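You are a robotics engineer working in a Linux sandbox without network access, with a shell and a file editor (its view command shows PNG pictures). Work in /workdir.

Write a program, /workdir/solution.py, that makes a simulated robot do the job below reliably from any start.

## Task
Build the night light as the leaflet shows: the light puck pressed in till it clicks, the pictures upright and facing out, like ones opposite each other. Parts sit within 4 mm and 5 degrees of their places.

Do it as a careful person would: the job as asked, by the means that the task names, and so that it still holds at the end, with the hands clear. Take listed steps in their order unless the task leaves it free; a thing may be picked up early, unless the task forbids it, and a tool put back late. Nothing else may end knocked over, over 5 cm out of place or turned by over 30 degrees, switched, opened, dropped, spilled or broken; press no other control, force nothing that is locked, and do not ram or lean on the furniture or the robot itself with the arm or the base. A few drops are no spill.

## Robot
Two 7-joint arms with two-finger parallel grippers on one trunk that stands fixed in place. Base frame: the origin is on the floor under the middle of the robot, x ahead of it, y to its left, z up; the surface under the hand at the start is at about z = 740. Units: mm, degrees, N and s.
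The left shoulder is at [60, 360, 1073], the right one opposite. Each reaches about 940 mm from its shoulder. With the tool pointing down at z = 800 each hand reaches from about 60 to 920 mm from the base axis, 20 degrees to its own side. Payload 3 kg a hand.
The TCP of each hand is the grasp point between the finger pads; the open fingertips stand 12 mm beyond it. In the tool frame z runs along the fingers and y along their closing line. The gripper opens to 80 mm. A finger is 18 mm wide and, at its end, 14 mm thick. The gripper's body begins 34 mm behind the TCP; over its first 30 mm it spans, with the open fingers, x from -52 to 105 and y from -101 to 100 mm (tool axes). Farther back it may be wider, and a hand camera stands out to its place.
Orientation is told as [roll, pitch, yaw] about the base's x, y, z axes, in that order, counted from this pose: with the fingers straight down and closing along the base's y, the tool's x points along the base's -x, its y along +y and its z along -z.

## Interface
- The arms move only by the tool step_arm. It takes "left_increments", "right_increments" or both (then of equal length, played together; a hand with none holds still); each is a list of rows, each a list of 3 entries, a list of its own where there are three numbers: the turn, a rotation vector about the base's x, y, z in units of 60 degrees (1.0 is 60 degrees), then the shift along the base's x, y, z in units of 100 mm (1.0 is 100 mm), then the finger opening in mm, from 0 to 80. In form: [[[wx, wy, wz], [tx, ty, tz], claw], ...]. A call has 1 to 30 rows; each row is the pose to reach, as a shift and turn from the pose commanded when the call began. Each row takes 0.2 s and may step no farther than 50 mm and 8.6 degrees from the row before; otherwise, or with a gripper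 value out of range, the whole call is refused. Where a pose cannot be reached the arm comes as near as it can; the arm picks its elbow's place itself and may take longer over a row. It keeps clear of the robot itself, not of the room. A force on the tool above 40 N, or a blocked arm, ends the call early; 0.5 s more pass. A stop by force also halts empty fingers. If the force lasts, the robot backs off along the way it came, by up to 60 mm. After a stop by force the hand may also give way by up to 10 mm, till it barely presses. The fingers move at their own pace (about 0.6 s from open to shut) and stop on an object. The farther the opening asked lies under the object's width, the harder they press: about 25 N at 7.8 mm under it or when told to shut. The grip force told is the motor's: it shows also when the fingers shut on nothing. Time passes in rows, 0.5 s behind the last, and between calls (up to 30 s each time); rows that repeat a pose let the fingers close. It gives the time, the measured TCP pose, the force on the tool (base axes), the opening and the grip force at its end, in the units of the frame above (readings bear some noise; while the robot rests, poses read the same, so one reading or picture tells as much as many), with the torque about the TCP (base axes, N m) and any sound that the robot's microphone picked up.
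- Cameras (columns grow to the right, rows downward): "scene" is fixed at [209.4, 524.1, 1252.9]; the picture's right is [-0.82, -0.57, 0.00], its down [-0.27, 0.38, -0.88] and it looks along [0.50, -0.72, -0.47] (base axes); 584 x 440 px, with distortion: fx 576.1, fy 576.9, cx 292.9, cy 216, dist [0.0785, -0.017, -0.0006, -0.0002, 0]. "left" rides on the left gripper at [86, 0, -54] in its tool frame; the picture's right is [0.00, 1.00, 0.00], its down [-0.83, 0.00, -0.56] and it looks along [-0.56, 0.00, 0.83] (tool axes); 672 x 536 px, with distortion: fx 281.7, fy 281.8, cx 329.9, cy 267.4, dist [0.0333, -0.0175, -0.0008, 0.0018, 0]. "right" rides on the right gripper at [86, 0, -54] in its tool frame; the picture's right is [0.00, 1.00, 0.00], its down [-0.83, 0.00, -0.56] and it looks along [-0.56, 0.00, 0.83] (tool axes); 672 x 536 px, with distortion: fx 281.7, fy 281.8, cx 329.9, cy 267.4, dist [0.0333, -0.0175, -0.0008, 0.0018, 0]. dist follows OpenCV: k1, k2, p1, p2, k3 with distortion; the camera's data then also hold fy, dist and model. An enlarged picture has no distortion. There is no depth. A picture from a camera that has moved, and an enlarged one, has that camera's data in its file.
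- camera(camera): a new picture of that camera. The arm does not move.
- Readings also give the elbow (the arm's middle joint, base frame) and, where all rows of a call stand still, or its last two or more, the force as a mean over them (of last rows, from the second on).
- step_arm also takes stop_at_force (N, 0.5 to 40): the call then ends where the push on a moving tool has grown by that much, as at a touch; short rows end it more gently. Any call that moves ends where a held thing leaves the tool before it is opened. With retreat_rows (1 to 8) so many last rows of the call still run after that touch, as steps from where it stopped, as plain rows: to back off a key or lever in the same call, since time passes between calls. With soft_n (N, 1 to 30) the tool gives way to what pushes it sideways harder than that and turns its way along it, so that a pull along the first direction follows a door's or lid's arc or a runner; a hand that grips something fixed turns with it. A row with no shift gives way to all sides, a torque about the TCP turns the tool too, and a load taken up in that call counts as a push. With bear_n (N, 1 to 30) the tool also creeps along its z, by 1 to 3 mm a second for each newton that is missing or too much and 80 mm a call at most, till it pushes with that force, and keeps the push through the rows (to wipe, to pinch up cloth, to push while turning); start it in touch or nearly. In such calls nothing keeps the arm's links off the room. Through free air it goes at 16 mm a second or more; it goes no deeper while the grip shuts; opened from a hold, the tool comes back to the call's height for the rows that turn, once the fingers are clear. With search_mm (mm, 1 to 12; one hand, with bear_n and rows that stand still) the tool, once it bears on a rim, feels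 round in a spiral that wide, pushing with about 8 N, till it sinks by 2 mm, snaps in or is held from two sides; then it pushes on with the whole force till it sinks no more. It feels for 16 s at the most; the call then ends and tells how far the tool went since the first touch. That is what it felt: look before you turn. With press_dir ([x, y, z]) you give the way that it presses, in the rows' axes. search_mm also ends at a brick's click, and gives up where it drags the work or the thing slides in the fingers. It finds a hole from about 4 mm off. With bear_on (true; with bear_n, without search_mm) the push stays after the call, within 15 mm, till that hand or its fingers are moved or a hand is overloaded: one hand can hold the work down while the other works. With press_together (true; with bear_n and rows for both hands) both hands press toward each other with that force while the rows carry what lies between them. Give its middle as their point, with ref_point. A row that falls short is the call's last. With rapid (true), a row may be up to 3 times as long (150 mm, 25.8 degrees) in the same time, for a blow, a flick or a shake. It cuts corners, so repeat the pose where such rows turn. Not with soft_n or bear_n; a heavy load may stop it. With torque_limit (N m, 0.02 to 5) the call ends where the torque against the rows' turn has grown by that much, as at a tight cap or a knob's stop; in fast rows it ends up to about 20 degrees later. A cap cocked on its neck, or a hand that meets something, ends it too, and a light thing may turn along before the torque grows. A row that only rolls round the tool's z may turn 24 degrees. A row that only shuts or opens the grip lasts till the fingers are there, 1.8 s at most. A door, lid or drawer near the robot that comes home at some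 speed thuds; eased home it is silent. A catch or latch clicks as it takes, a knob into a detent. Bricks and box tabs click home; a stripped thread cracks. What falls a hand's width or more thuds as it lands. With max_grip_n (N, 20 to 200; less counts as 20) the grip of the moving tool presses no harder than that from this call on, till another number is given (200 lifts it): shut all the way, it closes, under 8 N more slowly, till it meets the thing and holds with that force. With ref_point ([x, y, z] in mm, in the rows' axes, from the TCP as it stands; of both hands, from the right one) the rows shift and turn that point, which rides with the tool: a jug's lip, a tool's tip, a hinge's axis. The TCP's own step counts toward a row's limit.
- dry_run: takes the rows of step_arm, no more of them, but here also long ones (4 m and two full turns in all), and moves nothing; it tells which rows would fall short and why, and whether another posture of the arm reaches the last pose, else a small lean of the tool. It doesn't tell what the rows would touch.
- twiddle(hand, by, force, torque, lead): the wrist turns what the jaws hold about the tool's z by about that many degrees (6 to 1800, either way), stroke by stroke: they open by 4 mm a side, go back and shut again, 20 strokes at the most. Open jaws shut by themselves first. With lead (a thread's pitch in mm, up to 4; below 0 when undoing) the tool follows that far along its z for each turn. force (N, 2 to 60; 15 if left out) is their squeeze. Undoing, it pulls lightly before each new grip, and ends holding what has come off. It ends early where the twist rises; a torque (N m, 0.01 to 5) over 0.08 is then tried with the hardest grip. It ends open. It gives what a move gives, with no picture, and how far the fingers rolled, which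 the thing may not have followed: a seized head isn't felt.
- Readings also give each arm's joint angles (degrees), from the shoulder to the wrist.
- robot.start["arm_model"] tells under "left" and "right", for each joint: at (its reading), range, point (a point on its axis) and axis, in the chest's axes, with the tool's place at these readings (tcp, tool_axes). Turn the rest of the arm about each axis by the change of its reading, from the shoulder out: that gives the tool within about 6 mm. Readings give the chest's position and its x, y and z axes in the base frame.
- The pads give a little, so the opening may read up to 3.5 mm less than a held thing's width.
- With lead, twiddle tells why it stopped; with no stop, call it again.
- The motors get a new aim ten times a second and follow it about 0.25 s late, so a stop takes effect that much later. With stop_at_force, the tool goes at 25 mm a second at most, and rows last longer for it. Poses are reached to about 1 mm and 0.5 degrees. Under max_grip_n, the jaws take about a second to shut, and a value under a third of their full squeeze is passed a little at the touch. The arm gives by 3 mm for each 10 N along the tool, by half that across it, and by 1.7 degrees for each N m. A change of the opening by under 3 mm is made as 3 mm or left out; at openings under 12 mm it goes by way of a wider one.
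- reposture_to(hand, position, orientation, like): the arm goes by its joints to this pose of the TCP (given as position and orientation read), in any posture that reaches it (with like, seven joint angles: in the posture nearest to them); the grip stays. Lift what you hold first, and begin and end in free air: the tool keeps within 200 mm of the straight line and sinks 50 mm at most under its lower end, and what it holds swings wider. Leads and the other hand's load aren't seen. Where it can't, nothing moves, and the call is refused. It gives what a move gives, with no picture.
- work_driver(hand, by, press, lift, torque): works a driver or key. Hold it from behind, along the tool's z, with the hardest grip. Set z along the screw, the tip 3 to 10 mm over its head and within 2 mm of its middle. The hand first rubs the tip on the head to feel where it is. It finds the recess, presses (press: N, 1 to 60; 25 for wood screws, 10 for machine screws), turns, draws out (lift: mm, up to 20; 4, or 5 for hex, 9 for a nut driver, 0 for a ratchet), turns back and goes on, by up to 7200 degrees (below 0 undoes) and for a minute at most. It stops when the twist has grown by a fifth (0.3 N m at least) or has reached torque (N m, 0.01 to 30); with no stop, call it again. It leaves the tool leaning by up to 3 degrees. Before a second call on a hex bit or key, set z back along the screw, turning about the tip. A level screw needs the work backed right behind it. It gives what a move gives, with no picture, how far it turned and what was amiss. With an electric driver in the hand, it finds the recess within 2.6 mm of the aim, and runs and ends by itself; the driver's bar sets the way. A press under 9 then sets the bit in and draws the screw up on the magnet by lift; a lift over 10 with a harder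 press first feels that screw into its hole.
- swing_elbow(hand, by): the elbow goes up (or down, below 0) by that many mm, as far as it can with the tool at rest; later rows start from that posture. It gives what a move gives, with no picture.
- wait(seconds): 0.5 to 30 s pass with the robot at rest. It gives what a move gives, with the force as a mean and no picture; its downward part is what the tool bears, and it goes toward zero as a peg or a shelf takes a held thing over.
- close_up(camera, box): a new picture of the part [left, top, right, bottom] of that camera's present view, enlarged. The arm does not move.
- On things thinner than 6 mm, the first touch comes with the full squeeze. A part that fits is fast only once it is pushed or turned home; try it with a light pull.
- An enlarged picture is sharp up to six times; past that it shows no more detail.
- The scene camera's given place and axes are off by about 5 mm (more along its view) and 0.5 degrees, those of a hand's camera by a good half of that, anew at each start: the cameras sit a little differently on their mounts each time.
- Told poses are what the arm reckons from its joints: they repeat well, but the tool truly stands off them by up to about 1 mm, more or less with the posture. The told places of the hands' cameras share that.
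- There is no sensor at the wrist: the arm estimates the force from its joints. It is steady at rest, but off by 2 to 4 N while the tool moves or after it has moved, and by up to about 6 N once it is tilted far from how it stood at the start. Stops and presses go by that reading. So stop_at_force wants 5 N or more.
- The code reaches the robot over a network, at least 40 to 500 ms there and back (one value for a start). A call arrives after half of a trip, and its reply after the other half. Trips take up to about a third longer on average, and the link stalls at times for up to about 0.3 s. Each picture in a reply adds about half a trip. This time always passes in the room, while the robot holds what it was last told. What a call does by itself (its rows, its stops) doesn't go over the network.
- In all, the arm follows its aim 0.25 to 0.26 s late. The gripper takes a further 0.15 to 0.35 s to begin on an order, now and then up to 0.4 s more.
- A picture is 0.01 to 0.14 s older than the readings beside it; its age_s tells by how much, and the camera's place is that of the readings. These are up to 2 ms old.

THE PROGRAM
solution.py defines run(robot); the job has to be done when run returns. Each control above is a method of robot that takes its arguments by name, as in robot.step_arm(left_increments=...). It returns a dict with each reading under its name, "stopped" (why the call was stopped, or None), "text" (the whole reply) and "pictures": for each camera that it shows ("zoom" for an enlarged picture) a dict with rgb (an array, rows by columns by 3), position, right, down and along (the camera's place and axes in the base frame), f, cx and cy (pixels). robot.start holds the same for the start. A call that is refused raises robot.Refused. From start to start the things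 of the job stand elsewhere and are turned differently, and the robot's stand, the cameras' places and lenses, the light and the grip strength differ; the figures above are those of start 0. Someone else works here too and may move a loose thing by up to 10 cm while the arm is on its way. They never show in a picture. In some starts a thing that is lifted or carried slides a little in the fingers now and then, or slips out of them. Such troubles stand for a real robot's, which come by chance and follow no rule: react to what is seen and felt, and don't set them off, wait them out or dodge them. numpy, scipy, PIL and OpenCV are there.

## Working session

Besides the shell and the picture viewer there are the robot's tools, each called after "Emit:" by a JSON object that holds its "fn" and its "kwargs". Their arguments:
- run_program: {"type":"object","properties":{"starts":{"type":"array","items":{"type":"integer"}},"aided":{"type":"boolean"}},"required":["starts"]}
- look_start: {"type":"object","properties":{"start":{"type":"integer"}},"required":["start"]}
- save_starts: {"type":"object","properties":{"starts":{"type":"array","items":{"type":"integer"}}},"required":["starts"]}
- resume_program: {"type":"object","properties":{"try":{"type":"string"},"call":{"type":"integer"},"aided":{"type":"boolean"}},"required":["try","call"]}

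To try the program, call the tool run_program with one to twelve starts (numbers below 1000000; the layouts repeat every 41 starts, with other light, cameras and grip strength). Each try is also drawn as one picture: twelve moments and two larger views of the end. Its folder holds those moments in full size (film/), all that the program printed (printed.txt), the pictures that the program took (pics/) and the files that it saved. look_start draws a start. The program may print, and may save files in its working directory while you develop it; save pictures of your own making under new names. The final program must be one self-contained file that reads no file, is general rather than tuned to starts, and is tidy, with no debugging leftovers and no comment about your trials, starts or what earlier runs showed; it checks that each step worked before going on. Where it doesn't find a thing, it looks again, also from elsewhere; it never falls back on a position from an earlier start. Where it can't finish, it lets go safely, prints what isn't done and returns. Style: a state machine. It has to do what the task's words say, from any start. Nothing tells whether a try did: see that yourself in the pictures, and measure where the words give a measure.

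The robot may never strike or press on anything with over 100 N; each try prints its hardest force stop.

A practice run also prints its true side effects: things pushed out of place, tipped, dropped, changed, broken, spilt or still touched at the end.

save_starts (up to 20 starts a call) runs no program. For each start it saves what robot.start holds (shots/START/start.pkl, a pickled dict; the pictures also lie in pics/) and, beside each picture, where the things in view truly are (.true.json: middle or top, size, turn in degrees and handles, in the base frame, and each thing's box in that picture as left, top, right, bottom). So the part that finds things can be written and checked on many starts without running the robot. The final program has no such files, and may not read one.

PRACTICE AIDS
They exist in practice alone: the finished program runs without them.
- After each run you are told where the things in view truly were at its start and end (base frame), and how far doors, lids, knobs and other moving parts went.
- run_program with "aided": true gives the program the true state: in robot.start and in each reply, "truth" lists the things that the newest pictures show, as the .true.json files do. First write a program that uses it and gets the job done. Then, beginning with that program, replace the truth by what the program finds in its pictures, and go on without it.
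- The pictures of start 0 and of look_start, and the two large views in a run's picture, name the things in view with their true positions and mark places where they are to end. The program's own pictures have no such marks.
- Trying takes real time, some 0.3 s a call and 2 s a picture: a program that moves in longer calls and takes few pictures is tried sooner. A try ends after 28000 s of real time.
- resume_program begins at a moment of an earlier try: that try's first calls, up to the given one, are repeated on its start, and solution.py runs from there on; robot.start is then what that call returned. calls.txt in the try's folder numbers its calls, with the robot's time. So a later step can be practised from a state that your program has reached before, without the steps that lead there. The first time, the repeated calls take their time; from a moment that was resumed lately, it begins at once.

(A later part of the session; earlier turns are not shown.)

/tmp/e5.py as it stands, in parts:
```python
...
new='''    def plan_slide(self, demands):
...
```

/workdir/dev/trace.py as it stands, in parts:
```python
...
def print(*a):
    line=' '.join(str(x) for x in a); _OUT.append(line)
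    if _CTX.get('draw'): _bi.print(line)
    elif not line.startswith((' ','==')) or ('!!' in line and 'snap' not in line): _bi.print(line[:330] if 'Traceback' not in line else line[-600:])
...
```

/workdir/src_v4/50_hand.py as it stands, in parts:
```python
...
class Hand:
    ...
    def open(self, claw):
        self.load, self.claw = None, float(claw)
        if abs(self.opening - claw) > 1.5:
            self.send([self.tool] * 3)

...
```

```bash
cd /workdir; cat src/20_shapes.py src/40_finding.py
```

```text
# ---------------------------------------------------------------------------
# Shapes: unions of convex solids, for fitting to pictures and for clearance
# ---------------------------------------------------------------------------

def box(x, y, z):
    """Corners of a box; each argument is a range, or a half width about zero."""
    spans = [span if np.ndim(span) else (-span, span) for span in (x, y, z)]
    return np.array(list(itertools.product(*spans)), float)


def ring(radius, z, count=36):
    turns = np.arange(count) * 2 * np.pi / count
    return np.column_stack([radius * np.cos(turns), radius * np.sin(turns), np.full(count, z)])


def lathe(*profile):
    return np.vstack([ring(radius, z) for radius, z in profile])


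def square(x, y, half, z):
    return np.array([(x + i * half, y + j * half, z) for i, j in ((1, 1), (-1, 1), (-1, -1), (1, -1))])


def rims(*loops):
    """Marks round openings in a top face."""
    return [(a, b, UP) for loop in loops for a, b in zip(loop, np.roll(loop, 1, axis=0))]


def grooves(half, length):
    """Marks along a groove in each side of a square bar."""
    mouths = [np.array([(half, y, 0), (half, y, length), (1, 0, 0)]) for y in (-2, 2)]
    return [place(upright((0, 0, 0), yaw), mouth) for yaw in range(0, 360, 90) for mouth in mouths]


class Shape:
    """Convex solids given by their corners, and marks: lines on their faces, each as two ends and a normal."""

    def __init__(self, *solids, marks=(), colour=None, pitch=1.5):
        self.colour = colour
        self.solids = solids
        self.corners = np.vstack(solids)
        self.middle = (self.corners.min(axis=0) + self.corners.max(axis=0)) / 2
        self.planes = []
        lines = []
        for corners in solids:
            hull = ConvexHull(corners)
            self.planes.append(np.unique(hull.equations.round(5), axis=0))
            normals = hull.equations[:, :3]
            for face, k in itertools.product(range(len(normals)), range(3)):
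                other = hull.neighbors[face, k]
                if face < other and normals[face] @ normals[other] < 0.99999:
                    ends = corners[np.delete(hull.simplices[face], k)]
                    lines.append((*ends, normals[face], normals[other], normals[face] @ normals[other] < 0.8))
        lines += [(a, b, normal, normal, True) for a, b, normal in marks]
        samples = []
        for a, b, first, second, sharp in lines:
            count = max(1, int(np.linalg.norm(b - a) / pitch))
            samples += [(a + (b - a) * (k + 0.5) / count, unit(b - a), first, second, sharp) for k in range(count)]
        self.points, self.along, self.first, self.second, self.sharp = map(np.array, zip(*samples))
        self.skin = self.points[np.unique((self.points / 5).round(), axis=0, return_index=True)[1]]

    def hides(self, eye, points, margin):
        """Which points the shape, grown by the margin, hides from the eye (all in its own frame)."""
        hidden = np.zeros(len(points), bool)
        for planes in self.planes:
            outside = planes[:, :3] @ eye + planes[:, 3] - margin
            rate = (points - eye) @ planes[:, :3].T
            rate[np.abs(rate) < 1e-9] = 1e-9
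            crossing = -outside / rate
            enter = np.where(rate < 0, crossing, 0).max(axis=1)
            leave = np.where(rate > 0, crossing, 1).min(axis=1)
            hidden |= np.maximum(enter, 0) < np.minimum(leave, 1)
        return hidden

    def gap(self, points):
        """How far the points (in its own frame) stay outside the shape, at the least."""
        return min((points @ planes[:, :3].T + planes[:, 3]).max(axis=1).min() for planes in self.planes)


def tray(half_x, half_y, rack):
    walls = [box(side * np.array([half_x - 5, half_x]), half_y, (0, TRAY_RIM)) for side in (1, -1)]
    walls += [box(half_x, side * np.array([half_y - 5, half_y]), (0, TRAY_RIM)) for side in (1, -1)]
    return Shape(rack, *walls, pitch=5.0)


TABLE_Z = 740.0
TRAY_FLOOR, TRAY_RIM, POST_RACK_TOP = 4.0, 12.0, 18.0
BASE_TOP, RECESS_DEPTH, HOLE_OFFSET = 20.0, 6.0, 44.0
POST_LENGTH, TENON_LENGTH = 85.0, 13.0
PANEL_HEIGHT = 83.0
PUCK_TOP = 18.0
HOLES = HOLE_OFFSET * np.array([(1, -1), (1, 1), (-1, -1), (-1, 1)])

# A part's frame is at the middle of its foot, z up; a post's foot is its shoulder.
# A panel's picture looks along its -x. A tray's x points away from the robot.
BASE = Shape(box(56, 56, (0, BASE_TOP)), colour="brown", pitch=1.2,
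             marks=rims(ring(20.6, BASE_TOP, 72), *[square(x, y, 4.6, BASE_TOP) for x, y in HOLES]))
PUCK = Shape(lathe((19, 0), (20, 1), (20, 17), (19, PUCK_TOP)), lathe((6.5, 10), (6.5, 31), (4.5, 34)), colour="white")
DIFFUSER = Shape(lathe((14, 0), (14, 28)), lathe((13.5, 14), (15, 28), (12, 40), (5, 52), (0.3, 56)), colour="yellow")
POST = Shape(np.vstack([box(8, 8, (0, POST_LENGTH - 1.5)), square(0, 0, 7, POST_LENGTH)]),
             np.vstack([box(4, 4, (1.5 - TENON_LENGTH, 5)), square(0, 0, 3, -TENON_LENGTH)]),
             marks=grooves(8, POST_LENGTH - 1.5), colour="black", pitch=1.0)
PANEL = Shape(box(1.5, 39, (0, PANEL_HEIGHT)), colour="pastel", pitch=1.0)
ROOF = Shape(np.vstack([box(56.5, 56.5, (0, 10)), square(0, 0, 12, 27)]),
             lathe((7, 32), (10.5, 35), (10.5, 47.5), (8, 49)), colour="brown")
BEIGE_TRAY = tray(100, 95, box((43, 67), 81, (0, POST_RACK_TOP)))
GREEN_TRAY = tray(100, 120, box(80, (19, 113), (0, 22)))


def posts_at(*spots):
    return Shape(*[POST.solids[0] + (x, y, 0) for x, y in spots], colour="black", pitch=1.0)


GATE = posts_at((0, HOLE_OFFSET), (0, -HOLE_OFFSET))
CORNER_POSTS = posts_at(*HOLES)

POST_SLOTS = [upright((55, y, POST_RACK_TOP)) for y in (-66, -22, 22, 66)]
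PANEL_SLOTS = [upright((x, 66, TRAY_FLOOR)) for x in (-69, -23, 23, 69)]


@functools.lru_cache(maxsize=None)
def gripper_shape(opening):
    """The gripper's body and fingers, in the tool frame."""
    solids = [box(21, 101, (-105, -34))]
    for side in (1, -1):
        inner = opening / 2
        solids.append(box(9, side * (inner + np.array([0, 14.3])), (-5.5, 12)))
        solids.append(np.vstack([box(9, side * (inner + np.array([8, 15.5])), (-6, -5.5)),
                                 box(11, side * (inner + np.array([10.5, 27])), (-34, -22))]))
    return Shape(*solids, pitch=6.0)


@functools.lru_cache(maxsize=None)
def finger_pads(opening):
    pads = [np.vstack([box(half, side * (opening / 2 + np.array([0, 9.5])), (-5.2, tip))
                       for half, tip in ((8.7, 9), (7.7, 11), (5.7, 12))]) for side in (1, -1)]
    return Shape(*pads, colour="black", pitch=0.7)


CAMERA_AND_WRIST = Shape(box((68, 105), 14, (-72, -35)), box((-55, -20), 26, (-95, -50)), box(46, 46, (-220, -105)),
                         np.vstack([box((70, 75), 7, (-68, -56)), box((20, 25), 7, (-100, -84))]), pitch=6.0)

# ---------------------------------------------------------------------------
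# Finding things on a chart: the table seen from straight above
# ---------------------------------------------------------------------------

def table_white(picture):
    """The colour of the grey table, which fills most of a picture taken from above."""
    rgb = picture["rgb"][60:330:3, ::3].reshape(-1, 3) + 1.0
    tints = np.log(rgb[:, [0, 2]] / rgb[:, 1:2])
    usable = (rgb.mean(axis=1) > 50) & (rgb.max(axis=1) < 230)
    tint = np.array([0.0, -0.06])
    for width in (0.15, 0.08, 0.05, 0.04):
        gaps = np.where(usable, np.linalg.norm(tints - tint, axis=1), 9.0)
        chosen = gaps <= max(width, np.percentile(gaps, 2))
        tint = np.median(tints[chosen], axis=0)
    return np.median(rgb[chosen, 1]) * np.exp([tint[0], 0.0, tint[1]])


class Chart:
    """How much the views show of one colour on a level plane: from -1 to 1, and 0 where it is unseen."""

    STEP = 2.5
    X, Y = np.meshgrid(np.arange(300, 1100, STEP), np.arange(-700, 600, STEP), indexing="ij")

    def __init__(self, views, height, colour):
        points = np.stack([self.X, self.Y, np.full(self.X.shape, TABLE_Z + height)], axis=-1)
        total, weights = np.zeros(self.X.shape), np.full(self.X.shape, 1e-6)
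        for view in views:
            steepness = unit(view.frame[:3, 3] - points)[..., 2]
            weight = view.sees(points.reshape(-1, 3)).reshape(self.X.shape) * steepness ** 8
            rgb = cv2.GaussianBlur(view.sample(view.project(points)), (3, 3), 0.6)
            total += weight * (2 * likeness(colour, rgb) - 1)
            weights += weight
        self.values = (total / weights).astype(np.float32)

    def best(self, half, band, yaws=(0,), allowed=True):
        """Where an outline (a rectangle's half sides, or a radius) has the colour just inside and not just outside."""
        size = int((np.linalg.norm(half) + band) / self.STEP) + 1
        x, y = np.mgrid[-size:size + 1, -size:size + 1] * self.STEP
        found = []
        for yaw in yaws:
            local = place(upright((0, 0, 0), -yaw), np.stack([x, y, 0 * x], axis=-1))[..., :2]
            out = (np.abs(local) - half).max(axis=-1) if np.ndim(half) else np.hypot(x, y) - half
            inside, outside = (out < 0) & (out > -band), (out > 0) & (out < band)
            kernel = 0.5 * (inside / inside.sum() - outside / outside.sum())
            scores = np.where(allowed, cv2.filter2D(self.values, -1, kernel, borderType=cv2.BORDER_CONSTANT), -1)
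            cell = scores.argmax()
            found.append((float(scores.flat[cell]), self.X.flat[cell], self.Y.flat[cell], yaw))
        score, x, y, yaw = max(found)
        return upright((x, y, TABLE_Z), yaw), score

    @classmethod
    def within(cls, frame, half_x, half_y):
        local = place(inverse(frame), np.stack([cls.X, cls.Y, 0 * cls.X], axis=-1))
        return (np.abs(local[..., 0]) < half_x) & (np.abs(local[..., 1]) < half_y)


def evidence(view, colour, twins, others):
    """For each pixel: 1 where it shows the colour, -2 where it plainly shows what lies under things, 0 where unsure.

    Twins (of that colour) and others are the screens of the known parts.
    """
    rgb = cv2.GaussianBlur(view.rgb, (0, 0), 0.8)
    slope = ndimage.gaussian_gradient_magnitude(np.log(rgb.mean(axis=2) + 0.1), 0.8)
    rough = ramp(ndimage.maximum_filter(slope, 5), 0.012, 0.03)
    like = likeness(colour, rgb)
    if colour == "pastel":
        like = np.maximum(like, likeness("glare", rgb))
    if colour == "black":
        like = rough * np.maximum(like, 0.85 * likeness("grey", rgb) * ramp(rgb.mean(axis=2), 1.5, 1.2))
    table = likeness("grey", rgb) * (1 - rough)
    ground = np.max([table, *[likeness(each, rgb) for each in ("green", "brown", "beige")]], axis=0)
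    return (like - 2 * ground * (1 - like) * ~view.covered(others)) * ~view.covered(twins)


class Cloud:
    """How much the views agree that one colour fills each cell of a block above the table: from -1 to 1."""

    STEP, HALF, HEIGHT = 3.0, 210.0, 135.0

    def __init__(self, views, middle, colour, twins, others):
        self.corner = np.array([middle[0] - self.HALF, middle[1] - self.HALF, TABLE_Z])
        size = (np.array([2 * self.HALF, 2 * self.HALF, self.HEIGHT]) / self.STEP).astype(int)
        points = self.corner + self.STEP * np.indices(size).reshape(3, -1).T
        total = np.zeros(len(points))
        for view in views:
            votes = evidence(view, colour, twins, others)
            total += view.sees(points) * ndimage.map_coordinates(votes, view.project(points).T[::-1], order=1)
        self.values = ndimage.gaussian_filter(np.maximum(total / len(views), -1).reshape(size), 0.5)

    def best(self, shape, radius):
        """The pose, in any attitude and this near the middle, that puts the shape best inside the colour; its score."""
        dice = np.random.default_rng(0)
        body = dice.permutation(shape.skin - shape.middle)[:80]
        body -= np.clip(body / 4, -2, 2)
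        near = np.hypot(*(self.STEP * np.indices(self.values.shape)[:2] - self.HALF)) < radius
        cells = np.unravel_index(np.argsort(-self.values * near, axis=None)[:2000], self.values.shape)
        middles = self.corner + self.STEP * dice.choice(np.column_stack(cells), 12000)
        turns = Rotation.from_quat(dice.normal(size=(len(middles), 4)))
        for spread in np.geomspace(10, 0.5, 16):
            points = np.einsum("nij,kj->nki", turns.as_matrix(), body) + middles[:, None]
            places = (points - self.corner) / self.STEP
            scores = ndimage.map_coordinates(self.values, places.T, order=1, cval=-1).mean(axis=0)
            best = np.argsort(-scores)[:200]
            frame = pose(middles[best[0]], turns[best[0]].as_rotvec(degrees=True)) @ pose(-shape.middle)
            shakes = spread * dice.normal(size=(2, 15 * len(best), 3))
            shakes[:, :len(best)] = 0
            middles = middles[np.tile(best, 15)] + shakes[0] / 2
            turns = Rotation.from_rotvec(shakes[1], degrees=True) * turns[np.tile(best, 15)]
        return frame, float(scores.max())
```

```bash
cd /workdir; cat src/30_vision.py; cat dev/slip.py dev/trace.py
```

```text
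# ---------------------------------------------------------------------------
# Pictures and the fitting of shapes to them
# ---------------------------------------------------------------------------

def ramp(values, low, high):
    return np.clip((values - low) / (high - low), 0, 1)


def likeness(colour, rgb):
    """From 0 to 1: how much white-balanced pixels (1 is the table's brightness) have this colour."""
    red, green, blue = np.moveaxis(rgb + 0.03, -1, 0)
    r, b, light = np.log(red / green), np.log(blue / green), rgb.mean(axis=-1)
    if colour == "brown":
        return ramp(r, 0.06, 0.13) * ramp(r + 0.7 * b, 0.0, 0.06) * ramp(b, 0.04, 0.0) * ramp(light, 0.1, 0.2)
    if colour == "beige":
        return ramp(-b, 0.03, 0.07) * ramp(r + 0.7 * b, 0.07, 0.02) * ramp(r, -0.03, 0.0) * ramp(b, -0.8, -0.6)
    if colour == "yellow":
        return ramp(-b, 0.45, 0.7) * ramp(r, -0.05, 0.02) * ramp(r + 0.45 * b, 0.1, 0.0)
    if colour == "white":
        return ramp(b, -0.11, -0.05) * ramp(light, 0.5, 0.8)
    if colour == "green":
        return ramp(-r, 0.06, 0.16) * ramp(-b, 0.02, 0.1)
    if colour == "pink":
        return ramp(r, 0.06, 0.14) * ramp(b, 0.0, 0.05)
    if colour == "blue":
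        return ramp(-r, 0.06, 0.16) * ramp(b, 0.02, 0.08)
    if colour == "glare":
        return likeness("white", rgb) * ramp(r, -0.2, -0.1) * ramp(light, 1.2, 1.45)
    if colour == "pastel":
        return np.maximum(likeness("pink", rgb), likeness("blue", rgb))
    if colour == "grey":
        return ramp(np.hypot(r, b), 0.22, 0.14)
    if colour == "black":
        return ramp(light, 0.62, 0.42) * ramp(np.abs(r), 0.35, 0.25)
    return np.ones(rgb.shape[:-1])


class View:
    """A picture with its camera's pose. Screens are (shape, frame, margin) of what may hide other things."""

    def __init__(self, picture, frame, white=1.0, hands=()):
        self.rgb = picture["rgb"].astype(np.float32) / np.float32(white)
        self.frame = frame
        self.focal = np.array([picture["f"], picture.get("fy", picture["f"])])
        self.centre = np.array([picture["cx"], picture["cy"]])
        self.distortion = np.array(picture.get("dist", np.zeros(5)), float)
        self.hands = list(hands)

    def project(self, points):
        local = place(inverse(self.frame), points)
        flat = local[..., :2] / np.maximum(local[..., 2:], 1.0)
        k1, k2, p1, p2, k3 = self.distortion
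        x, y = flat[..., 0], flat[..., 1]
        rr = np.minimum(x * x + y * y, 2.6)
        radial = 1 + rr * (k1 + rr * (k2 + rr * k3))
        bent = np.stack([x * radial + 2 * p1 * x * y + p2 * (rr + 2 * x * x),
                         y * radial + 2 * p2 * x * y + p1 * (rr + 2 * y * y)], axis=-1)
        return bent * self.focal + self.centre

    def contains(self, pixels, border=3):
        size = np.array(self.rgb.shape[1::-1])
        return ((pixels > border) & (pixels < size - 1 - border)).all(axis=-1)

    def sample(self, pixels):
        pixels = pixels.astype(np.float32)
        return cv2.remap(self.rgb, pixels[..., 0], pixels[..., 1], cv2.INTER_LINEAR, borderMode=cv2.BORDER_REPLICATE)

    def sees(self, points, screens=()):
        seen = self.contains(self.project(points))
        for shape, frame, margin in (*self.hands, *screens):
            into = inverse(frame)
            seen[seen] = ~shape.hides(place(into, self.frame[:3, 3]), place(into, points[seen]), margin)
        return seen

    def covered(self, screens):
        """The pixels on and just round which these things show."""
        mask = np.zeros(self.rgb.shape[:2], np.uint8)
        for shape, frame, _ in screens:
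            for solid in shape.solids:
                cv2.fillConvexPoly(mask, cv2.convexHull(self.project(place(frame, solid)).astype(np.int32)), 1)
        return ndimage.maximum_filter(mask, 7) > 0


class Edges:
    """The edges of a shape that one view shows, and how strongly the picture changes across each."""

    def __init__(self, view, shape, frame, reach, screens=()):
        eye = view.frame[:3, 3]
        to_eye = place(inverse(frame), eye) - shape.points
        first, second = (shape.first * to_eye).sum(axis=1) > 0, (shape.second * to_eye).sum(axis=1) > 0
        keep = np.flatnonzero((first != second) | (first & second & shape.sharp))
        keep = keep[view.sees(place(frame, shape.points[keep]), [(shape, frame, -0.05), *screens])]
        self.count = len(keep)
        if not self.count:
            return
        self.outline = (first != second)[keep]
        self.points = place(frame, shape.points[keep])
        pixels = view.project(self.points)
        slope = np.stack([view.project(self.points + 0.1 * axis) - pixels for axis in np.eye(3)], axis=-1) / 0.1
        along = np.einsum("nij,nj->ni", slope, shape.along[keep] @ frame[:3, :3].T)
        self.scale = float(np.median(view.focal[0] / ((self.points - eye) @ view.frame[:3, 2])))
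        self.weight = np.minimum(np.linalg.norm(along, axis=1) / self.scale, 1.0)
        along = unit(along)
        across = along[:, ::-1] * (1, -1)
        outward = np.einsum("nij,nj->ni", slope, (shape.first + shape.second)[keep] @ frame[:3, :3].T)
        across *= np.where((across * outward).sum(axis=1) < 0, -1, 1)[:, None]
        self.gradient = np.einsum("ni,nij->nj", across, slope)

        self.steps = np.arange(-int(reach * self.scale) - 5, int(reach * self.scale) + 6)
        line = pixels[:, None] + self.steps[:, None] * across[:, None]
        colours = np.mean([view.sample(line + k * along[:, None]) for k in (-2, -1, 0, 1, 2)], axis=0)
        self.change = np.linalg.norm(ndimage.gaussian_filter1d(colours, 1.0, axis=1, order=1), axis=2)
        self.response = np.tanh(self.change / (0.012 + 0.04 * colours.mean(axis=2))) ** 2
        if shape.colour:
            like = np.pad(likeness(shape.colour, colours), ((0, 0), (3, 3)), mode="edge")
            leaving = like[:, :-6] * (1 - like[:, 6:])
            self.response *= np.where(self.outline[:, None], 0.4 + 0.6 * leaving, 0.5)
        self.pixels, self.across = pixels, across

    def motion(self, frame):
        """Pixels that each edge moves across itself per mm and per degree, along and about the frame's axes."""
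        turning = np.radians(np.cross(self.points - frame[:3, 3], self.gradient))
        return np.hstack([self.gradient @ frame[:3, :3], turning @ frame[:3, :3]])

    def votes(self, offsets, blur):
        response = ndimage.gaussian_filter1d(self.response, max(blur * self.scale, 0.5), axis=1)
        columns = np.clip(np.rint(offsets).astype(int) - self.steps[0], 0, len(self.steps) - 1)
        return self.weight @ np.take_along_axis(response, columns, axis=1)

    def nearest(self, spread):
        """For each edge the offset, in pixels, of the likeliest edge of the picture, and its strength."""
        change = self.change
        peak = (change[:, 1:-1] >= change[:, :-2]) & (change[:, 1:-1] > change[:, 2:])
        closeness = np.exp(-0.5 * (self.steps[1:-1] / max(spread * self.scale, 1.2)) ** 2)
        merit = peak * self.response[:, 1:-1] * change[:, 1:-1] ** 0.3 * closeness
        rows, best = np.arange(self.count), merit.argmax(axis=1) + 1
        before, top, after = (change[rows, best + k] for k in (-1, 0, 1))
        offset = self.steps[best] + 0.5 * (before - after) / np.minimum(before - 2 * top + after, -1e-9)
        return offset, self.response[rows, best] * (merit.max(axis=1) > 1e-3)


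def edges_in(views, shape, frame, reach, screens):
    found = [Edges(view, shape, frame, reach, screens) for view in views]
    return [edges for edges in found if edges.count > 8]


def search(views, shape, frame, spans, pivot=np.eye(4), screens=(), steps=17):
    """The best pose on a grid; spans are its half widths along and about the axes of the pivot, set in the shape."""
    spans = np.array(spans, float)
    axes = frame @ pivot
    grid = np.array(list(itertools.product(*[np.linspace(-s, s, steps) if s else [0.0] for s in spans])))
    radius = np.linalg.norm(shape.corners - pivot[:3, 3], axis=1).max()
    reach = np.linalg.norm(spans[:3]) + radius * math.radians(np.linalg.norm(spans[3:]))
    total = np.zeros(len(grid))
    for edges in edges_in(views, shape, frame, reach, screens):
        total += edges.votes(edges.motion(axes) @ grid.T, spans[:3].max() / steps)
    best = grid[total.argmax()] if total.any() else np.zeros(6)
    return axes @ pose(best[:3], best[3:]) @ inverse(pivot)


def refine(views, shape, frame, doubt, pivot=np.eye(4), screens=(), spreads=(1.0, 0.6, 0.4, 0.3)):
    """Least squares on the edges. The doubt tells how far the pose may be off, along and about the pivot's axes.

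    Returns the pose and its support: the share of its edges that the pictures confirm.
    """
    stiffness = 1 / np.maximum(doubt, 1e-4) ** 2
    moved, support = np.zeros(6), 0.0
    for spread in spreads:
        axes = frame @ pivot
        found = edges_in(views, shape, frame, 3 * spread, screens)
        if not found:
            return frame, 0.0
        rows = np.vstack([edges.motion(axes) for edges in found])
        offsets, strengths = np.hstack([edges.nearest(spread) for edges in found])
        lengths = np.concatenate([edges.weight for edges in found])
        slack = np.concatenate([np.full(edges.count, max(0.8 * spread * edges.scale, 0.8)) for edges in found])
        step = np.zeros(6)
        for _ in range(8):
            misfit = (offsets - rows @ step) / slack
            trust = np.minimum(2 * strengths, 1) * lengths / (1 + misfit ** 2) ** 2 / slack ** 2
            weighted = rows.T * trust
            step = np.linalg.solve(weighted @ rows + np.diag(stiffness), weighted @ offsets - stiffness * moved)
        moved += step
        frame = axes @ pose(step[:3], step[3:]) @ inverse(pivot)
        votes = lengths * np.where(np.concatenate([edges.outline for edges in found]), 1, 0.4)
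        support = float(np.average((strengths > 0.12) & (np.abs(misfit) < 2), weights=votes))
    return frame, support


def fit(views, shape, frame, spans, doubt, pivot=np.eye(4), screens=()):
    return refine(views, shape, search(views, shape, frame, spans, pivot, screens), doubt, pivot, screens)


def clearly_best(fits):
    """The first of these (pose, support) pairs, unless the pictures clearly prefer another."""
    best = max(fits, key=lambda found: found[1])
    return best if best[1] > fits[0][1] + 0.04 else fits[0]
# ---- development only: lets parts slip, so that their rescue is tried ----
import random as _rnd
_PLAN=dict(puck=1.0,diffuser=1.0,post=0.0,panel=0.6,roof=1.0); _MOST=dict(diffuser=1,post=3,panel=2,puck=1,roof=1); _UNTIL='none'
_carry0=Job.carry
def _slip_carry(self):
    part,hand=self.part,self.hand
    if not hasattr(self,'rng'): self.rng=_rnd.Random(int(self.base.frame[0,3]*100)); self.count=collections.Counter()
    rng=self.rng
    if any(p.lying for p in self.parts) or self.origin[2,2]<0.99 or self.count[part.name]>=_MOST[part.name] or self.count[part]>1 or rng.random()>_PLAN[part.name]: return _carry0(self)
    self.count[part.name]+=1; self.count[part]+=1
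    start=hand.tool; top=self.cruise_height(hand,start)
    at=shifted(start,(rng.uniform(-6,6),rng.uniform(-6,6),rng.uniform(0.6,1)*(top-start[2,3]))); hand.rise_to(at[2,3]); hand.move(at)
    hand.open(part.kind.width+5); hand.send([hand.tool]*5)
    raise Trouble(f'DROPPED {part.name}')
Job.carry=_slip_carry
_next0=Job.next_part
def _slip_next(self):
    w=[p for p in self.parts if not p.fitted]
    return State.WITHDRAW if w and w[0].name==_UNTIL else _next0(self)
Job.next_part=_slip_next
_seek0=Job.seek
def _slip_seek(self):
    try: return _seek0(self)
    finally:
        p=self.part; c=[x for x in _CTX['truth'] or [] if p.name in x['name'] and 'tilt' in x]; x=min(c,key=lambda x:np.linalg.norm(p.middle-x['centre']),default=None)
        print('SEEK',p.name,p.middle.round(),'tilt',round(math.degrees(math.acos(np.clip(p.frame[2,2],-1,1)))),'true',x and (x['centre'],x['tilt']))
Job.seek=_slip_seek
_grasp0=Job.grasp
def _slip_grasp(self):
    g=self.grasp_pose
    if self.part.frame[2,2]<0.99: print('GRIP slant',round(slant_of(g)),'pitch',round(slant_of(g,self.part.frame[:3,2])),'yaw',round(tool_yaw(g)))
    return _grasp0(self)
Job.grasp=_slip_grasp
# ---- development only ----
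import pickle as _pk, time as _tm, traceback as _tb
np.set_printoptions(precision=2, suppress=True, linewidth=220)
import builtins as _bi
_OUT=[];_SUM=[]
def print(*a):
    line=' '.join(str(x) for x in a); _OUT.append(line)
    if _CTX.get('draw'): _bi.print(line)
    elif not line.startswith((' ','==')) or ('!!' in line and 'snap' not in line): _bi.print(line[:330] if 'Traceback' not in line else line[-600:])
_LOG=[]; _CTX={'n':0,'truth':None,'job':None,'ims':[]}
class _Rec:
    def __init__(s,robot): s._r=robot; s.start=robot.start; s.Refused=robot.Refused
    def __getattr__(s,name):
        def call(**kw):
            r=getattr(s._r,name)(**kw); _CTX['n']+=1
            slim={k:v for k,v in r.items() if k!='pictures'}
            slim['pictures']={k:{a:b for a,b in p.items() if a!='rgb'} for k,p in (r.get('pictures') or {}).items()}
            _LOG.append((name,kw,slim))
            if r.get('truth'): _CTX['truth']=r['truth']
            if name=='dry_run': print('    dry',r['text'][:400].replace('\n',' | '))
            elif name not in('camera','close_up'):
                side='left' if 'left_increments' in kw or kw.get('hand')=='left' else 'right'
                opts={k:v for k,v in kw.items() if 'incr' not in k}
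                tag='!!' if (r.get('stopped') and 'as much as was asked' not in r['stopped']) or r.get('heard') else '  '
                print(f"  {tag}[{_CTX['n']}] {side[0]}",np.array(r.get(side+'_position',0)),np.array(r.get(side+'_orientation',0)),'F',np.array(r.get(side+'_force',0)),'o',r.get(side+'_opening'),r.get(side+'_grasp_force'),opts or '',(r.get('stopped') or '')[:150],r.get('heard') or '', 'q',np.round(r.get(side+'_joint angles',[0])).astype(int))
            return r
        return call
_NAMES={id(v):k for k,v in list(globals().items()) if isinstance(v,Shape)}
_refine=refine
def refine(views,shape,frame,doubt,pivot=np.eye(4),screens=(),*a,**kw):
    f,s=_refine(views,shape,frame,doubt,pivot,screens,*a,**kw)
    f0=_CTX.pop('f0',frame)
    print(f"    fit[{_CTX['n']}] {_NAMES.get(id(shape),'pads')} at {f[:3,3]} yaw {yaw_of(f):.1f} lean {turn_between(upright((0,0,0),yaw_of(f)),f)[:2]} moved {(f-f0)[:3,3]} {turn_between(f0,f)} support {s:.2f}")
    if _CTX.get('draw'):
        for k,v in enumerate(views):
            im=np.clip(v.rgb*130,0,255).astype(np.uint8); e=Edges(v,shape,f,1,screens)
            if e.count:
                for p in np.rint(e.pixels).astype(int): im[p[1],p[0]:p[0]+2]=(255,0,0); im[p[1]+1,p[0]:p[0]+2]=(0,255,0)
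            cv2.putText(im,f"{_CTX['n']} {_NAMES.get(id(shape))} {s:.2f}",(4,20),0,.7,(255,255,0),2)
            cv2.imwrite(f"{_CTX['draw']}/fit{_CTX['n']:03d}_{len(_CTX['ims'])%10}.jpg",im[...,::-1]); _CTX['ims'].append(0)
    return f,s
_search=search
def search(views,shape,frame,*a,**kw):
    _CTX.setdefault('f0',frame); return _search(views,shape,frame,*a,**kw)
def _wrap(name):
    m=getattr(Job,name)
    def w(self,*a):
        _CTX['job']=self
        print(f"== {name} {self.part.name if self.part else ''} [{_CTX['n']}] cpu {_tm.process_time()-_CTX['t0']:.0f}")
        out=m(self,*a)
        if name=='insert' : print('   short',round(self.hand.tool[2,3]-(self.seat@inverse(self.hold))[2,3],1))
        return out
    setattr(Job,name,w)
for _s in State:
    if hasattr(Job,_s.name.lower()): _wrap(_s.name.lower())
_shows=Job.shows
def _sh(self,part,tool):
    v=_shows(self,part,tool); print(f"    shows {part.name} {v:.2f}"); return v
Job.shows=_sh
_run=run
def run(robot):
    _CTX['t0']=_tm.process_time()
    try: _run(_Rec(robot))
    except Exception: print(_tb.format_exc())
    finally:
        st={k:v for k,v in robot.start.items() if k!='pictures'}; st['pictures']={k:{a:b for a,b in p.items() if a!='rgb'} for k,p in robot.start['pictures'].items()}
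        if not _CTX.get('draw'):
            _pk.dump((st,_LOG),open('log.pkl','wb')); open('trace.txt','w').write('\n'.join(_OUT)+'\n')
```

Emit:
{"fn": "run_program", "kwargs": {"starts": [340,341,342,343,344,345]}}

```text
start 340: the program ran to its end; ended at 635 s after 442 calls; force stops 0; side effects: none; picture: runs/028_start340/film.png
truly, at the start (base frame, mm): lamp base middle [680.0, -168.0, 750.0], turned 160.0 degrees; yellow diffuser middle [628.0, 40.0, 772.0], turned -19.0 degrees; lamp post middle [671.0, 146.0, 794.0], turned -83.0 degrees; lamp post middle [676.0, 103.0, 794.0], turned -83.0 degrees; lamp post middle [681.0, 59.0, 794.0], turned -83.0 degrees; lamp post middle [687.0, 15.0, 794.0], turned -83.0 degrees; whale panel middle [703.0, -330.0, 785.0], turned -89.0 degrees; jellyfish panel middle [657.0, -331.0, 785.0], turned -89.0 degrees; jellyfish panel middle [565.0, -332.0, 785.0], turned -89.0 degrees; whale panel middle [611.0, -331.0, 785.0], turned -89.0 degrees; lamp roof middle [636.0, -449.0, 768.0], turned -89.0 degrees; light puck middle [579.0, 109.0, 761.0], turned -83.0 degrees; green lamp tray middle [635.0, -397.0, 751.0], turned -89.0 degrees
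truly, at the end (base frame, mm): lamp base middle [580.0, -152.0, 750.0], turned 159.0 degrees; yellow diffuser middle [580.0, -153.0, 800.0], turned -70.0 degrees; lamp post middle [554.0, -96.0, 796.0], turned -111.0 degrees; lamp post middle [523.0, -178.0, 796.0], turned -20.0 degrees; lamp post middle [637.0, -127.0, 796.0], turned -21.0 degrees; lamp post middle [606.0, -209.0, 796.0], turned -21.0 degrees; whale panel middle [596.0, -111.0, 801.0], turned 159.0 degrees; jellyfish panel middle [539.0, -136.0, 801.0], turned -110.0 degrees; jellyfish panel middle [621.0, -167.0, 801.0], turned 69.0 degrees; whale panel middle [565.0, -193.0, 801.0], turned -21.0 degrees; lamp roof middle [580.0, -152.0, 862.0], turned -111.0 degrees; light puck middle [580.0, -152.0, 771.0], turned -89.0 degrees; green lamp tray middle [636.0, -396.0, 751.0], turned -90.0 degrees
MAKE_ROOM: the base is not where it was
GRASP: the puck is not between the fingers
GRASP: the puck is not where it was
The night light is built.

start 341: the program ran to its end; ended at 675 s after 400 calls; force stops 0; side effects: none; picture: runs/028_start341/film.png
truly, at the start (base frame, mm): lamp base middle [724.0, -115.0, 750.0], turned 171.0 degrees; yellow diffuser middle [573.0, 98.0, 772.0], turned 16.0 degrees; lamp post middle [686.0, 196.0, 794.0], turned -90.0 degrees; lamp post middle [686.0, 152.0, 794.0], turned -90.0 degrees; lamp post middle [686.0, 108.0, 794.0], turned -90.0 degrees; lamp post middle [686.0, 64.0, 794.0], turned -90.0 degrees; whale panel middle [707.0, -306.0, 785.0], turned -106.0 degrees; jellyfish panel middle [663.0, -293.0, 785.0], turned -106.0 degrees; jellyfish panel middle [574.0, -267.0, 785.0], turned -106.0 degrees; whale panel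 middle [619.0, -280.0, 785.0], turned -106.0 degrees; lamp roof middle [608.0, -400.0, 768.0], turned -106.0 degrees; light puck middle [641.0, 120.0, 761.0], turned -174.0 degrees; beige lamp tray middle [631.0, 130.0, 749.0], turned -90.0 degrees; green lamp tray middle [622.0, -350.0, 751.0], turned -106.0 degrees
truly, at the end (base frame, mm): lamp base middle [652.0, -59.0, 750.0], turned -163.0 degrees; yellow diffuser middle [653.0, -59.0, 800.0], turned 18.0 degrees; lamp post middle [597.0, -30.0, 796.0], turned -73.0 degrees; lamp post middle [623.0, -114.0, 796.0], turned 18.0 degrees; lamp post middle [681.0, -4.0, 796.0], turned 17.0 degrees; lamp post middle [707.0, -88.0, 796.0], turned 17.0 degrees; whale panel middle [640.0, -16.0, 801.0], turned -163.0 degrees; jellyfish panel middle [610.0, -72.0, 801.0], turned -72.0 degrees; whale panel middle [666.0, -101.0, 801.0], turned 17.0 degrees; lamp roof middle [652.0, -59.0, 862.0], turned -163.0 degrees; light puck middle [652.0, -59.0, 771.0], turned -5.0 degrees; green lamp tray middle [622.0, -350.0, 751.0], turned -106.0 degrees
MAKE_ROOM: the base is not where it was
The night light is built.

start 342: the program ran to its end; ended at 600 s after 366 calls; force stops 0; side effects: none; picture: runs/028_start342/film.png
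truly, at the start (base frame, mm): lamp base middle [646.0, -35.0, 750.0], turned 127.0 degrees; yellow diffuser middle [589.0, 177.0, 772.0], turned 172.0 degrees; lamp post middle [679.0, 246.0, 794.0], turned -96.0 degrees; lamp post middle [675.0, 202.0, 794.0], turned -96.0 degrees; lamp post middle [671.0, 158.0, 794.0], turned -96.0 degrees; lamp post middle [666.0, 115.0, 794.0], turned -96.0 degrees; whale panel middle [711.0, -222.0, 785.0], turned -88.0 degrees; jellyfish panel middle [665.0, -224.0, 785.0], turned -88.0 degrees; jellyfish panel middle [573.0, -227.0, 785.0], turned -88.0 degrees; whale panel middle [619.0, -225.0, 785.0], turned -88.0 degrees; lamp roof middle [647.0, -342.0, 768.0], turned -88.0 degrees; light puck middle [582.0, 230.0, 761.0], turned -96.0 degrees; green lamp tray middle [645.0, -290.0, 751.0], turned -88.0 degrees; beige lamp tray middle [618.0, 186.0, 749.0], turned -96.0 degrees; night light leaflet middle [959.0, -54.0, 873.0], turned -81.0 degrees
truly, at the end (base frame, mm): lamp base middle [646.0, -36.0, 750.0], turned 127.0 degrees; yellow diffuser middle [646.0, -35.0, 800.0], turned 165.0 degrees; lamp post middle [584.0, -27.0, 796.0], turned -142.0 degrees; lamp post middle [638.0, -98.0, 796.0], turned -53.0 degrees; lamp post middle [654.0, 26.0, 796.0], turned -53.0 degrees; lamp post middle [708.0, -44.0, 796.0], turned -53.0 degrees; whale panel middle [619.0, -1.0, 801.0], turned -142.0 degrees; jellyfish panel middle [611.0, -63.0, 801.0], turned -53.0 degrees; jellyfish panel middle [682.0, -9.0, 801.0], turned 128.0 degrees; whale panel middle [673.0, -71.0, 801.0], turned 38.0 degrees; lamp roof middle [646.0, -35.0, 863.0], turned -143.0 degrees; light puck middle [646.0, -36.0, 771.0], turned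 -86.0 degrees; green lamp tray middle [645.0, -290.0, 751.0], turned -87.0 degrees; beige lamp tray middle [617.0, 186.0, 749.0], turned -96.0 degrees
The night light is built.

start 343: the program ran to its end; ended at 508 s after 384 calls; force stops 0; side effects: none; picture: runs/028_start343/film.png
truly, at the start (base frame, mm): lamp base middle [726.0, -31.0, 750.0], turned 142.0 degrees; yellow diffuser middle [612.0, 159.0, 772.0], turned -143.0 degrees; lamp post middle [686.0, 246.0, 794.0], turned -90.0 degrees; lamp post middle [686.0, 202.0, 794.0], turned -90.0 degrees; lamp post middle [686.0, 158.0, 794.0], turned -90.0 degrees; lamp post middle [686.0, 114.0, 794.0], turned -90.0 degrees; whale panel middle [702.0, -231.0, 785.0], turned -107.0 degrees; jellyfish panel middle [658.0, -217.0, 785.0], turned -107.0 degrees; jellyfish panel middle [570.0, -190.0, 785.0], turned -107.0 degrees; whale panel middle [614.0, -204.0, 785.0], turned -107.0 degrees; lamp roof middle [602.0, -323.0, 768.0], turned -107.0 degrees; light puck middle [591.0, 220.0, 761.0], turned -90.0 degrees; green lamp tray middle [617.0, -273.0, 751.0], turned -107.0 degrees; beige lamp tray middle [631.0, 180.0, 749.0], turned -90.0 degrees
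truly, at the end (base frame, mm): lamp base middle [677.0, -25.0, 750.0], turned 126.0 degrees; yellow diffuser middle [677.0, -25.0, 800.0], turned -167.0 degrees; lamp post middle [687.0, 36.0, 796.0], turned -144.0 degrees; lamp post middle [615.0, -15.0, 796.0], turned -54.0 degrees; lamp post middle [738.0, -36.0, 796.0], turned -54.0 degrees; lamp post middle [667.0, -87.0, 796.0], turned -54.0 degrees; whale panel middle [713.0, 0.0, 801.0], turned 126.0 degrees; jellyfish panel middle [651.0, 10.0, 801.0], turned -145.0 degrees; jellyfish panel middle [702.0, -61.0, 801.0], turned 35.0 degrees; whale panel middle [641.0, -51.0, 801.0], turned -54.0 degrees; lamp roof middle [677.0, -25.0, 862.0], turned -144.0 degrees; light puck middle [677.0, -25.0, 771.0], turned -102.0 degrees; green lamp tray middle [615.0, -273.0, 751.0], turned -107.0 degrees; beige lamp tray middle [631.0, 180.0, 749.0], turned -90.0 degrees
The night light is built.

start 344: the program ran to its end; ended at 536 s after 366 calls; force stops 0; side effects: none; picture: runs/028_start344/film.png
truly, at the start (base frame, mm): lamp base middle [683.0, -32.0, 750.0], turned -146.0 degrees; yellow diffuser middle [614.0, 158.0, 772.0], turned -109.0 degrees; lamp post middle [736.0, 246.0, 794.0], turned -90.0 degrees; lamp post middle [736.0, 202.0, 794.0], turned -90.0 degrees; lamp post middle [736.0, 158.0, 794.0], turned -90.0 degrees; lamp post middle [736.0, 114.0, 794.0], turned -90.0 degrees; whale panel middle [759.0, -253.0, 785.0], turned -93.0 degrees; jellyfish panel middle [713.0, -251.0, 785.0], turned -93.0 degrees; jellyfish panel middle [621.0, -247.0, 785.0], turned -93.0 degrees; whale panel middle [667.0, -249.0, 785.0], turned -93.0 degrees; lamp roof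 middle [685.0, -368.0, 768.0], turned -93.0 degrees; light puck middle [693.0, 109.0, 761.0], turned 171.0 degrees; beige lamp tray middle [681.0, 180.0, 749.0], turned -90.0 degrees; green lamp tray middle [687.0, -316.0, 751.0], turned -93.0 degrees; night light leaflet middle [977.0, -2.0, 873.0], turned -95.0 degrees
truly, at the end (base frame, mm): lamp base middle [685.0, -33.0, 750.0], turned -145.0 degrees; yellow diffuser middle [684.0, -33.0, 800.0], turned -120.0 degrees; lamp post middle [623.0, -22.0, 796.0], turned -145.0 degrees; lamp post middle [674.0, -94.0, 796.0], turned -55.0 degrees; lamp post middle [696.0, 28.0, 796.0], turned -55.0 degrees; lamp post middle [746.0, -44.0, 796.0], turned -55.0 degrees; whale panel middle [660.0, 3.0, 801.0], turned -145.0 degrees; jellyfish panel middle [649.0, -59.0, 801.0], turned -56.0 degrees; jellyfish panel middle [721.0, -8.0, 801.0], turned 125.0 degrees; whale panel middle [709.0, -70.0, 801.0], turned 36.0 degrees; lamp roof middle [685.0, -33.0, 862.0], turned -145.0 degrees; light puck middle [685.0, -33.0, 771.0], turned -63.0 degrees; green lamp tray middle [688.0, -316.0, 751.0], turned -93.0 degrees
The night light is built.

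start 345: the program ran to its end; ended at 555 s after 374 calls; force stops 0; side effects: none; picture: runs/028_start345/film.png
truly, at the start (base frame, mm): lamp base middle [628.0, 8.0, 750.0], turned -135.0 degrees; yellow diffuser middle [574.0, 209.0, 772.0], turned 10.0 degrees; lamp post middle [686.0, 296.0, 794.0], turned -90.0 degrees; lamp post middle [686.0, 252.0, 794.0], turned -90.0 degrees; lamp post middle [686.0, 208.0, 794.0], turned -90.0 degrees; lamp post middle [686.0, 164.0, 794.0], turned -90.0 degrees; whale panel middle [704.0, -163.0, 785.0], turned -78.0 degrees; jellyfish panel middle [659.0, -172.0, 785.0], turned -78.0 degrees; jellyfish panel middle [569.0, -191.0, 785.0], turned -78.0 degrees; whale panel middle [614.0, -182.0, 785.0], turned -78.0 degrees; lamp roof middle [661.0, -293.0, 768.0], turned -78.0 degrees; light puck middle [591.0, 270.0, 761.0], turned -90.0 degrees; beige lamp tray middle [631.0, 230.0, 749.0], turned -90.0 degrees; green lamp tray middle [650.0, -242.0, 751.0], turned -78.0 degrees; night light leaflet middle [931.0, 37.0, 873.0], turned -78.0 degrees
truly, at the end (base frame, mm): lamp base middle [629.0, 8.0, 750.0], turned -135.0 degrees; yellow diffuser middle [629.0, 8.0, 800.0], turned 10.0 degrees; lamp post middle [629.0, 70.0, 796.0], turned -134.0 degrees; lamp post middle [567.0, 8.0, 796.0], turned -46.0 degrees; lamp post middle [692.0, 9.0, 796.0], turned -44.0 degrees; lamp post middle [630.0, -54.0, 796.0], turned -45.0 degrees; whale panel middle [661.0, 39.0, 801.0], turned 135.0 degrees; jellyfish panel middle [599.0, 39.0, 801.0], turned -134.0 degrees; jellyfish panel middle [661.0, -23.0, 801.0], turned 46.0 degrees; whale panel middle [599.0, -23.0, 801.0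], turned -45.0 degrees; lamp roof middle [630.0, 8.0, 862.0], turned -134.0 degrees; light puck middle [629.0, 8.0, 771.0], turned -88.0 degrees; beige lamp tray middle [631.0, 229.0, 749.0], turned -90.0 degrees; green lamp tray middle [650.0, -242.0, 751.0], turned -78.0 degrees
The night light is built.
```

View /workdir/runs/028_start341/film.png

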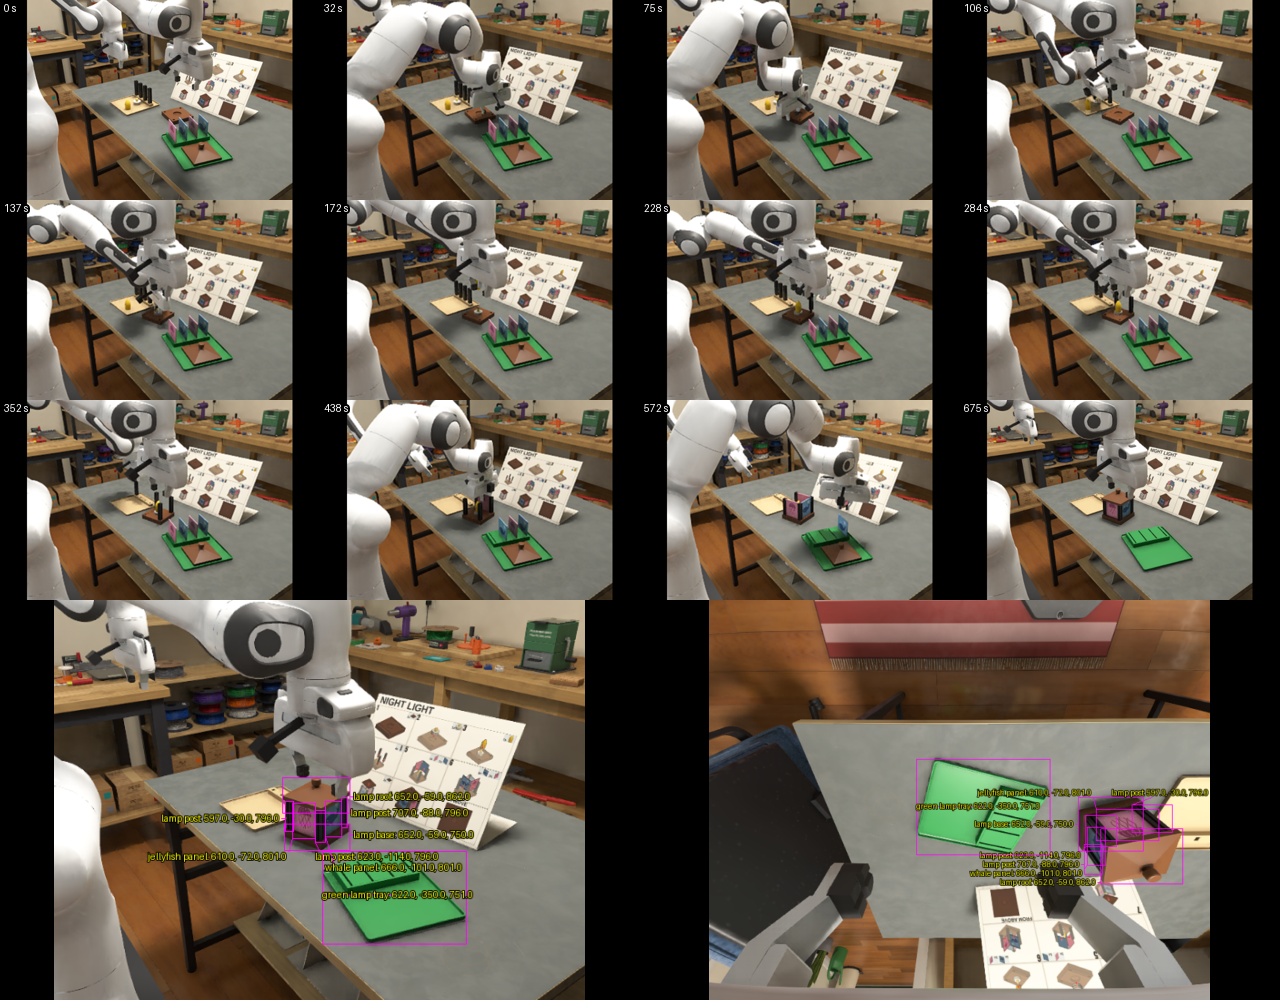

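```bash
cd /workdir; diff solution.py dev/solution_v4_clean.py && echo same; ls runs/028_start341 runs/028_start341/film; ls runs/028_start341/pics | tail -8
```

```text
same
runs/028_start341:
calls.txt
film
film.png
pics
printed.txt
solution.py

runs/028_start341/film:
00_0s.png
01_32s.png
02_75s.png
03_106s.png
04_137s.png
05_172s.png
06_228s.png
07_284s.png
08_352s.png
09_438s.png
10_572s.png
11_675s.png
430_zoom.json
430_zoom.png
441_zoom.json
441_zoom.png
442_zoom.json
442_zoom.png
443_zoom.json
443_zoom.png
```

```bash
cd /workdir; python3 - <<'E'
from PIL import Image
import glob
fs=sorted(glob.glob('runs/028_start341/pics/*.png'))[-12:]
print([f.split('/')[-1] for f in fs])
W=Image.new('RGB',(4*336,3*268))
for i,f in enumerate(fs): W.paste(Image.open(f).convert('RGB').resize((336,268)),((i%4)*336,(i//4)*268))
W.save('/tmp/m.png')
E
```

```text
['408_zoom.png', '409_zoom.png', '410_zoom.png', '413_zoom.png', '417_zoom.png', '426_zoom.png', '427_zoom.png', '429_zoom.png', '430_zoom.png', '441_zoom.png', '442_zoom.png', '443_zoom.png']
```

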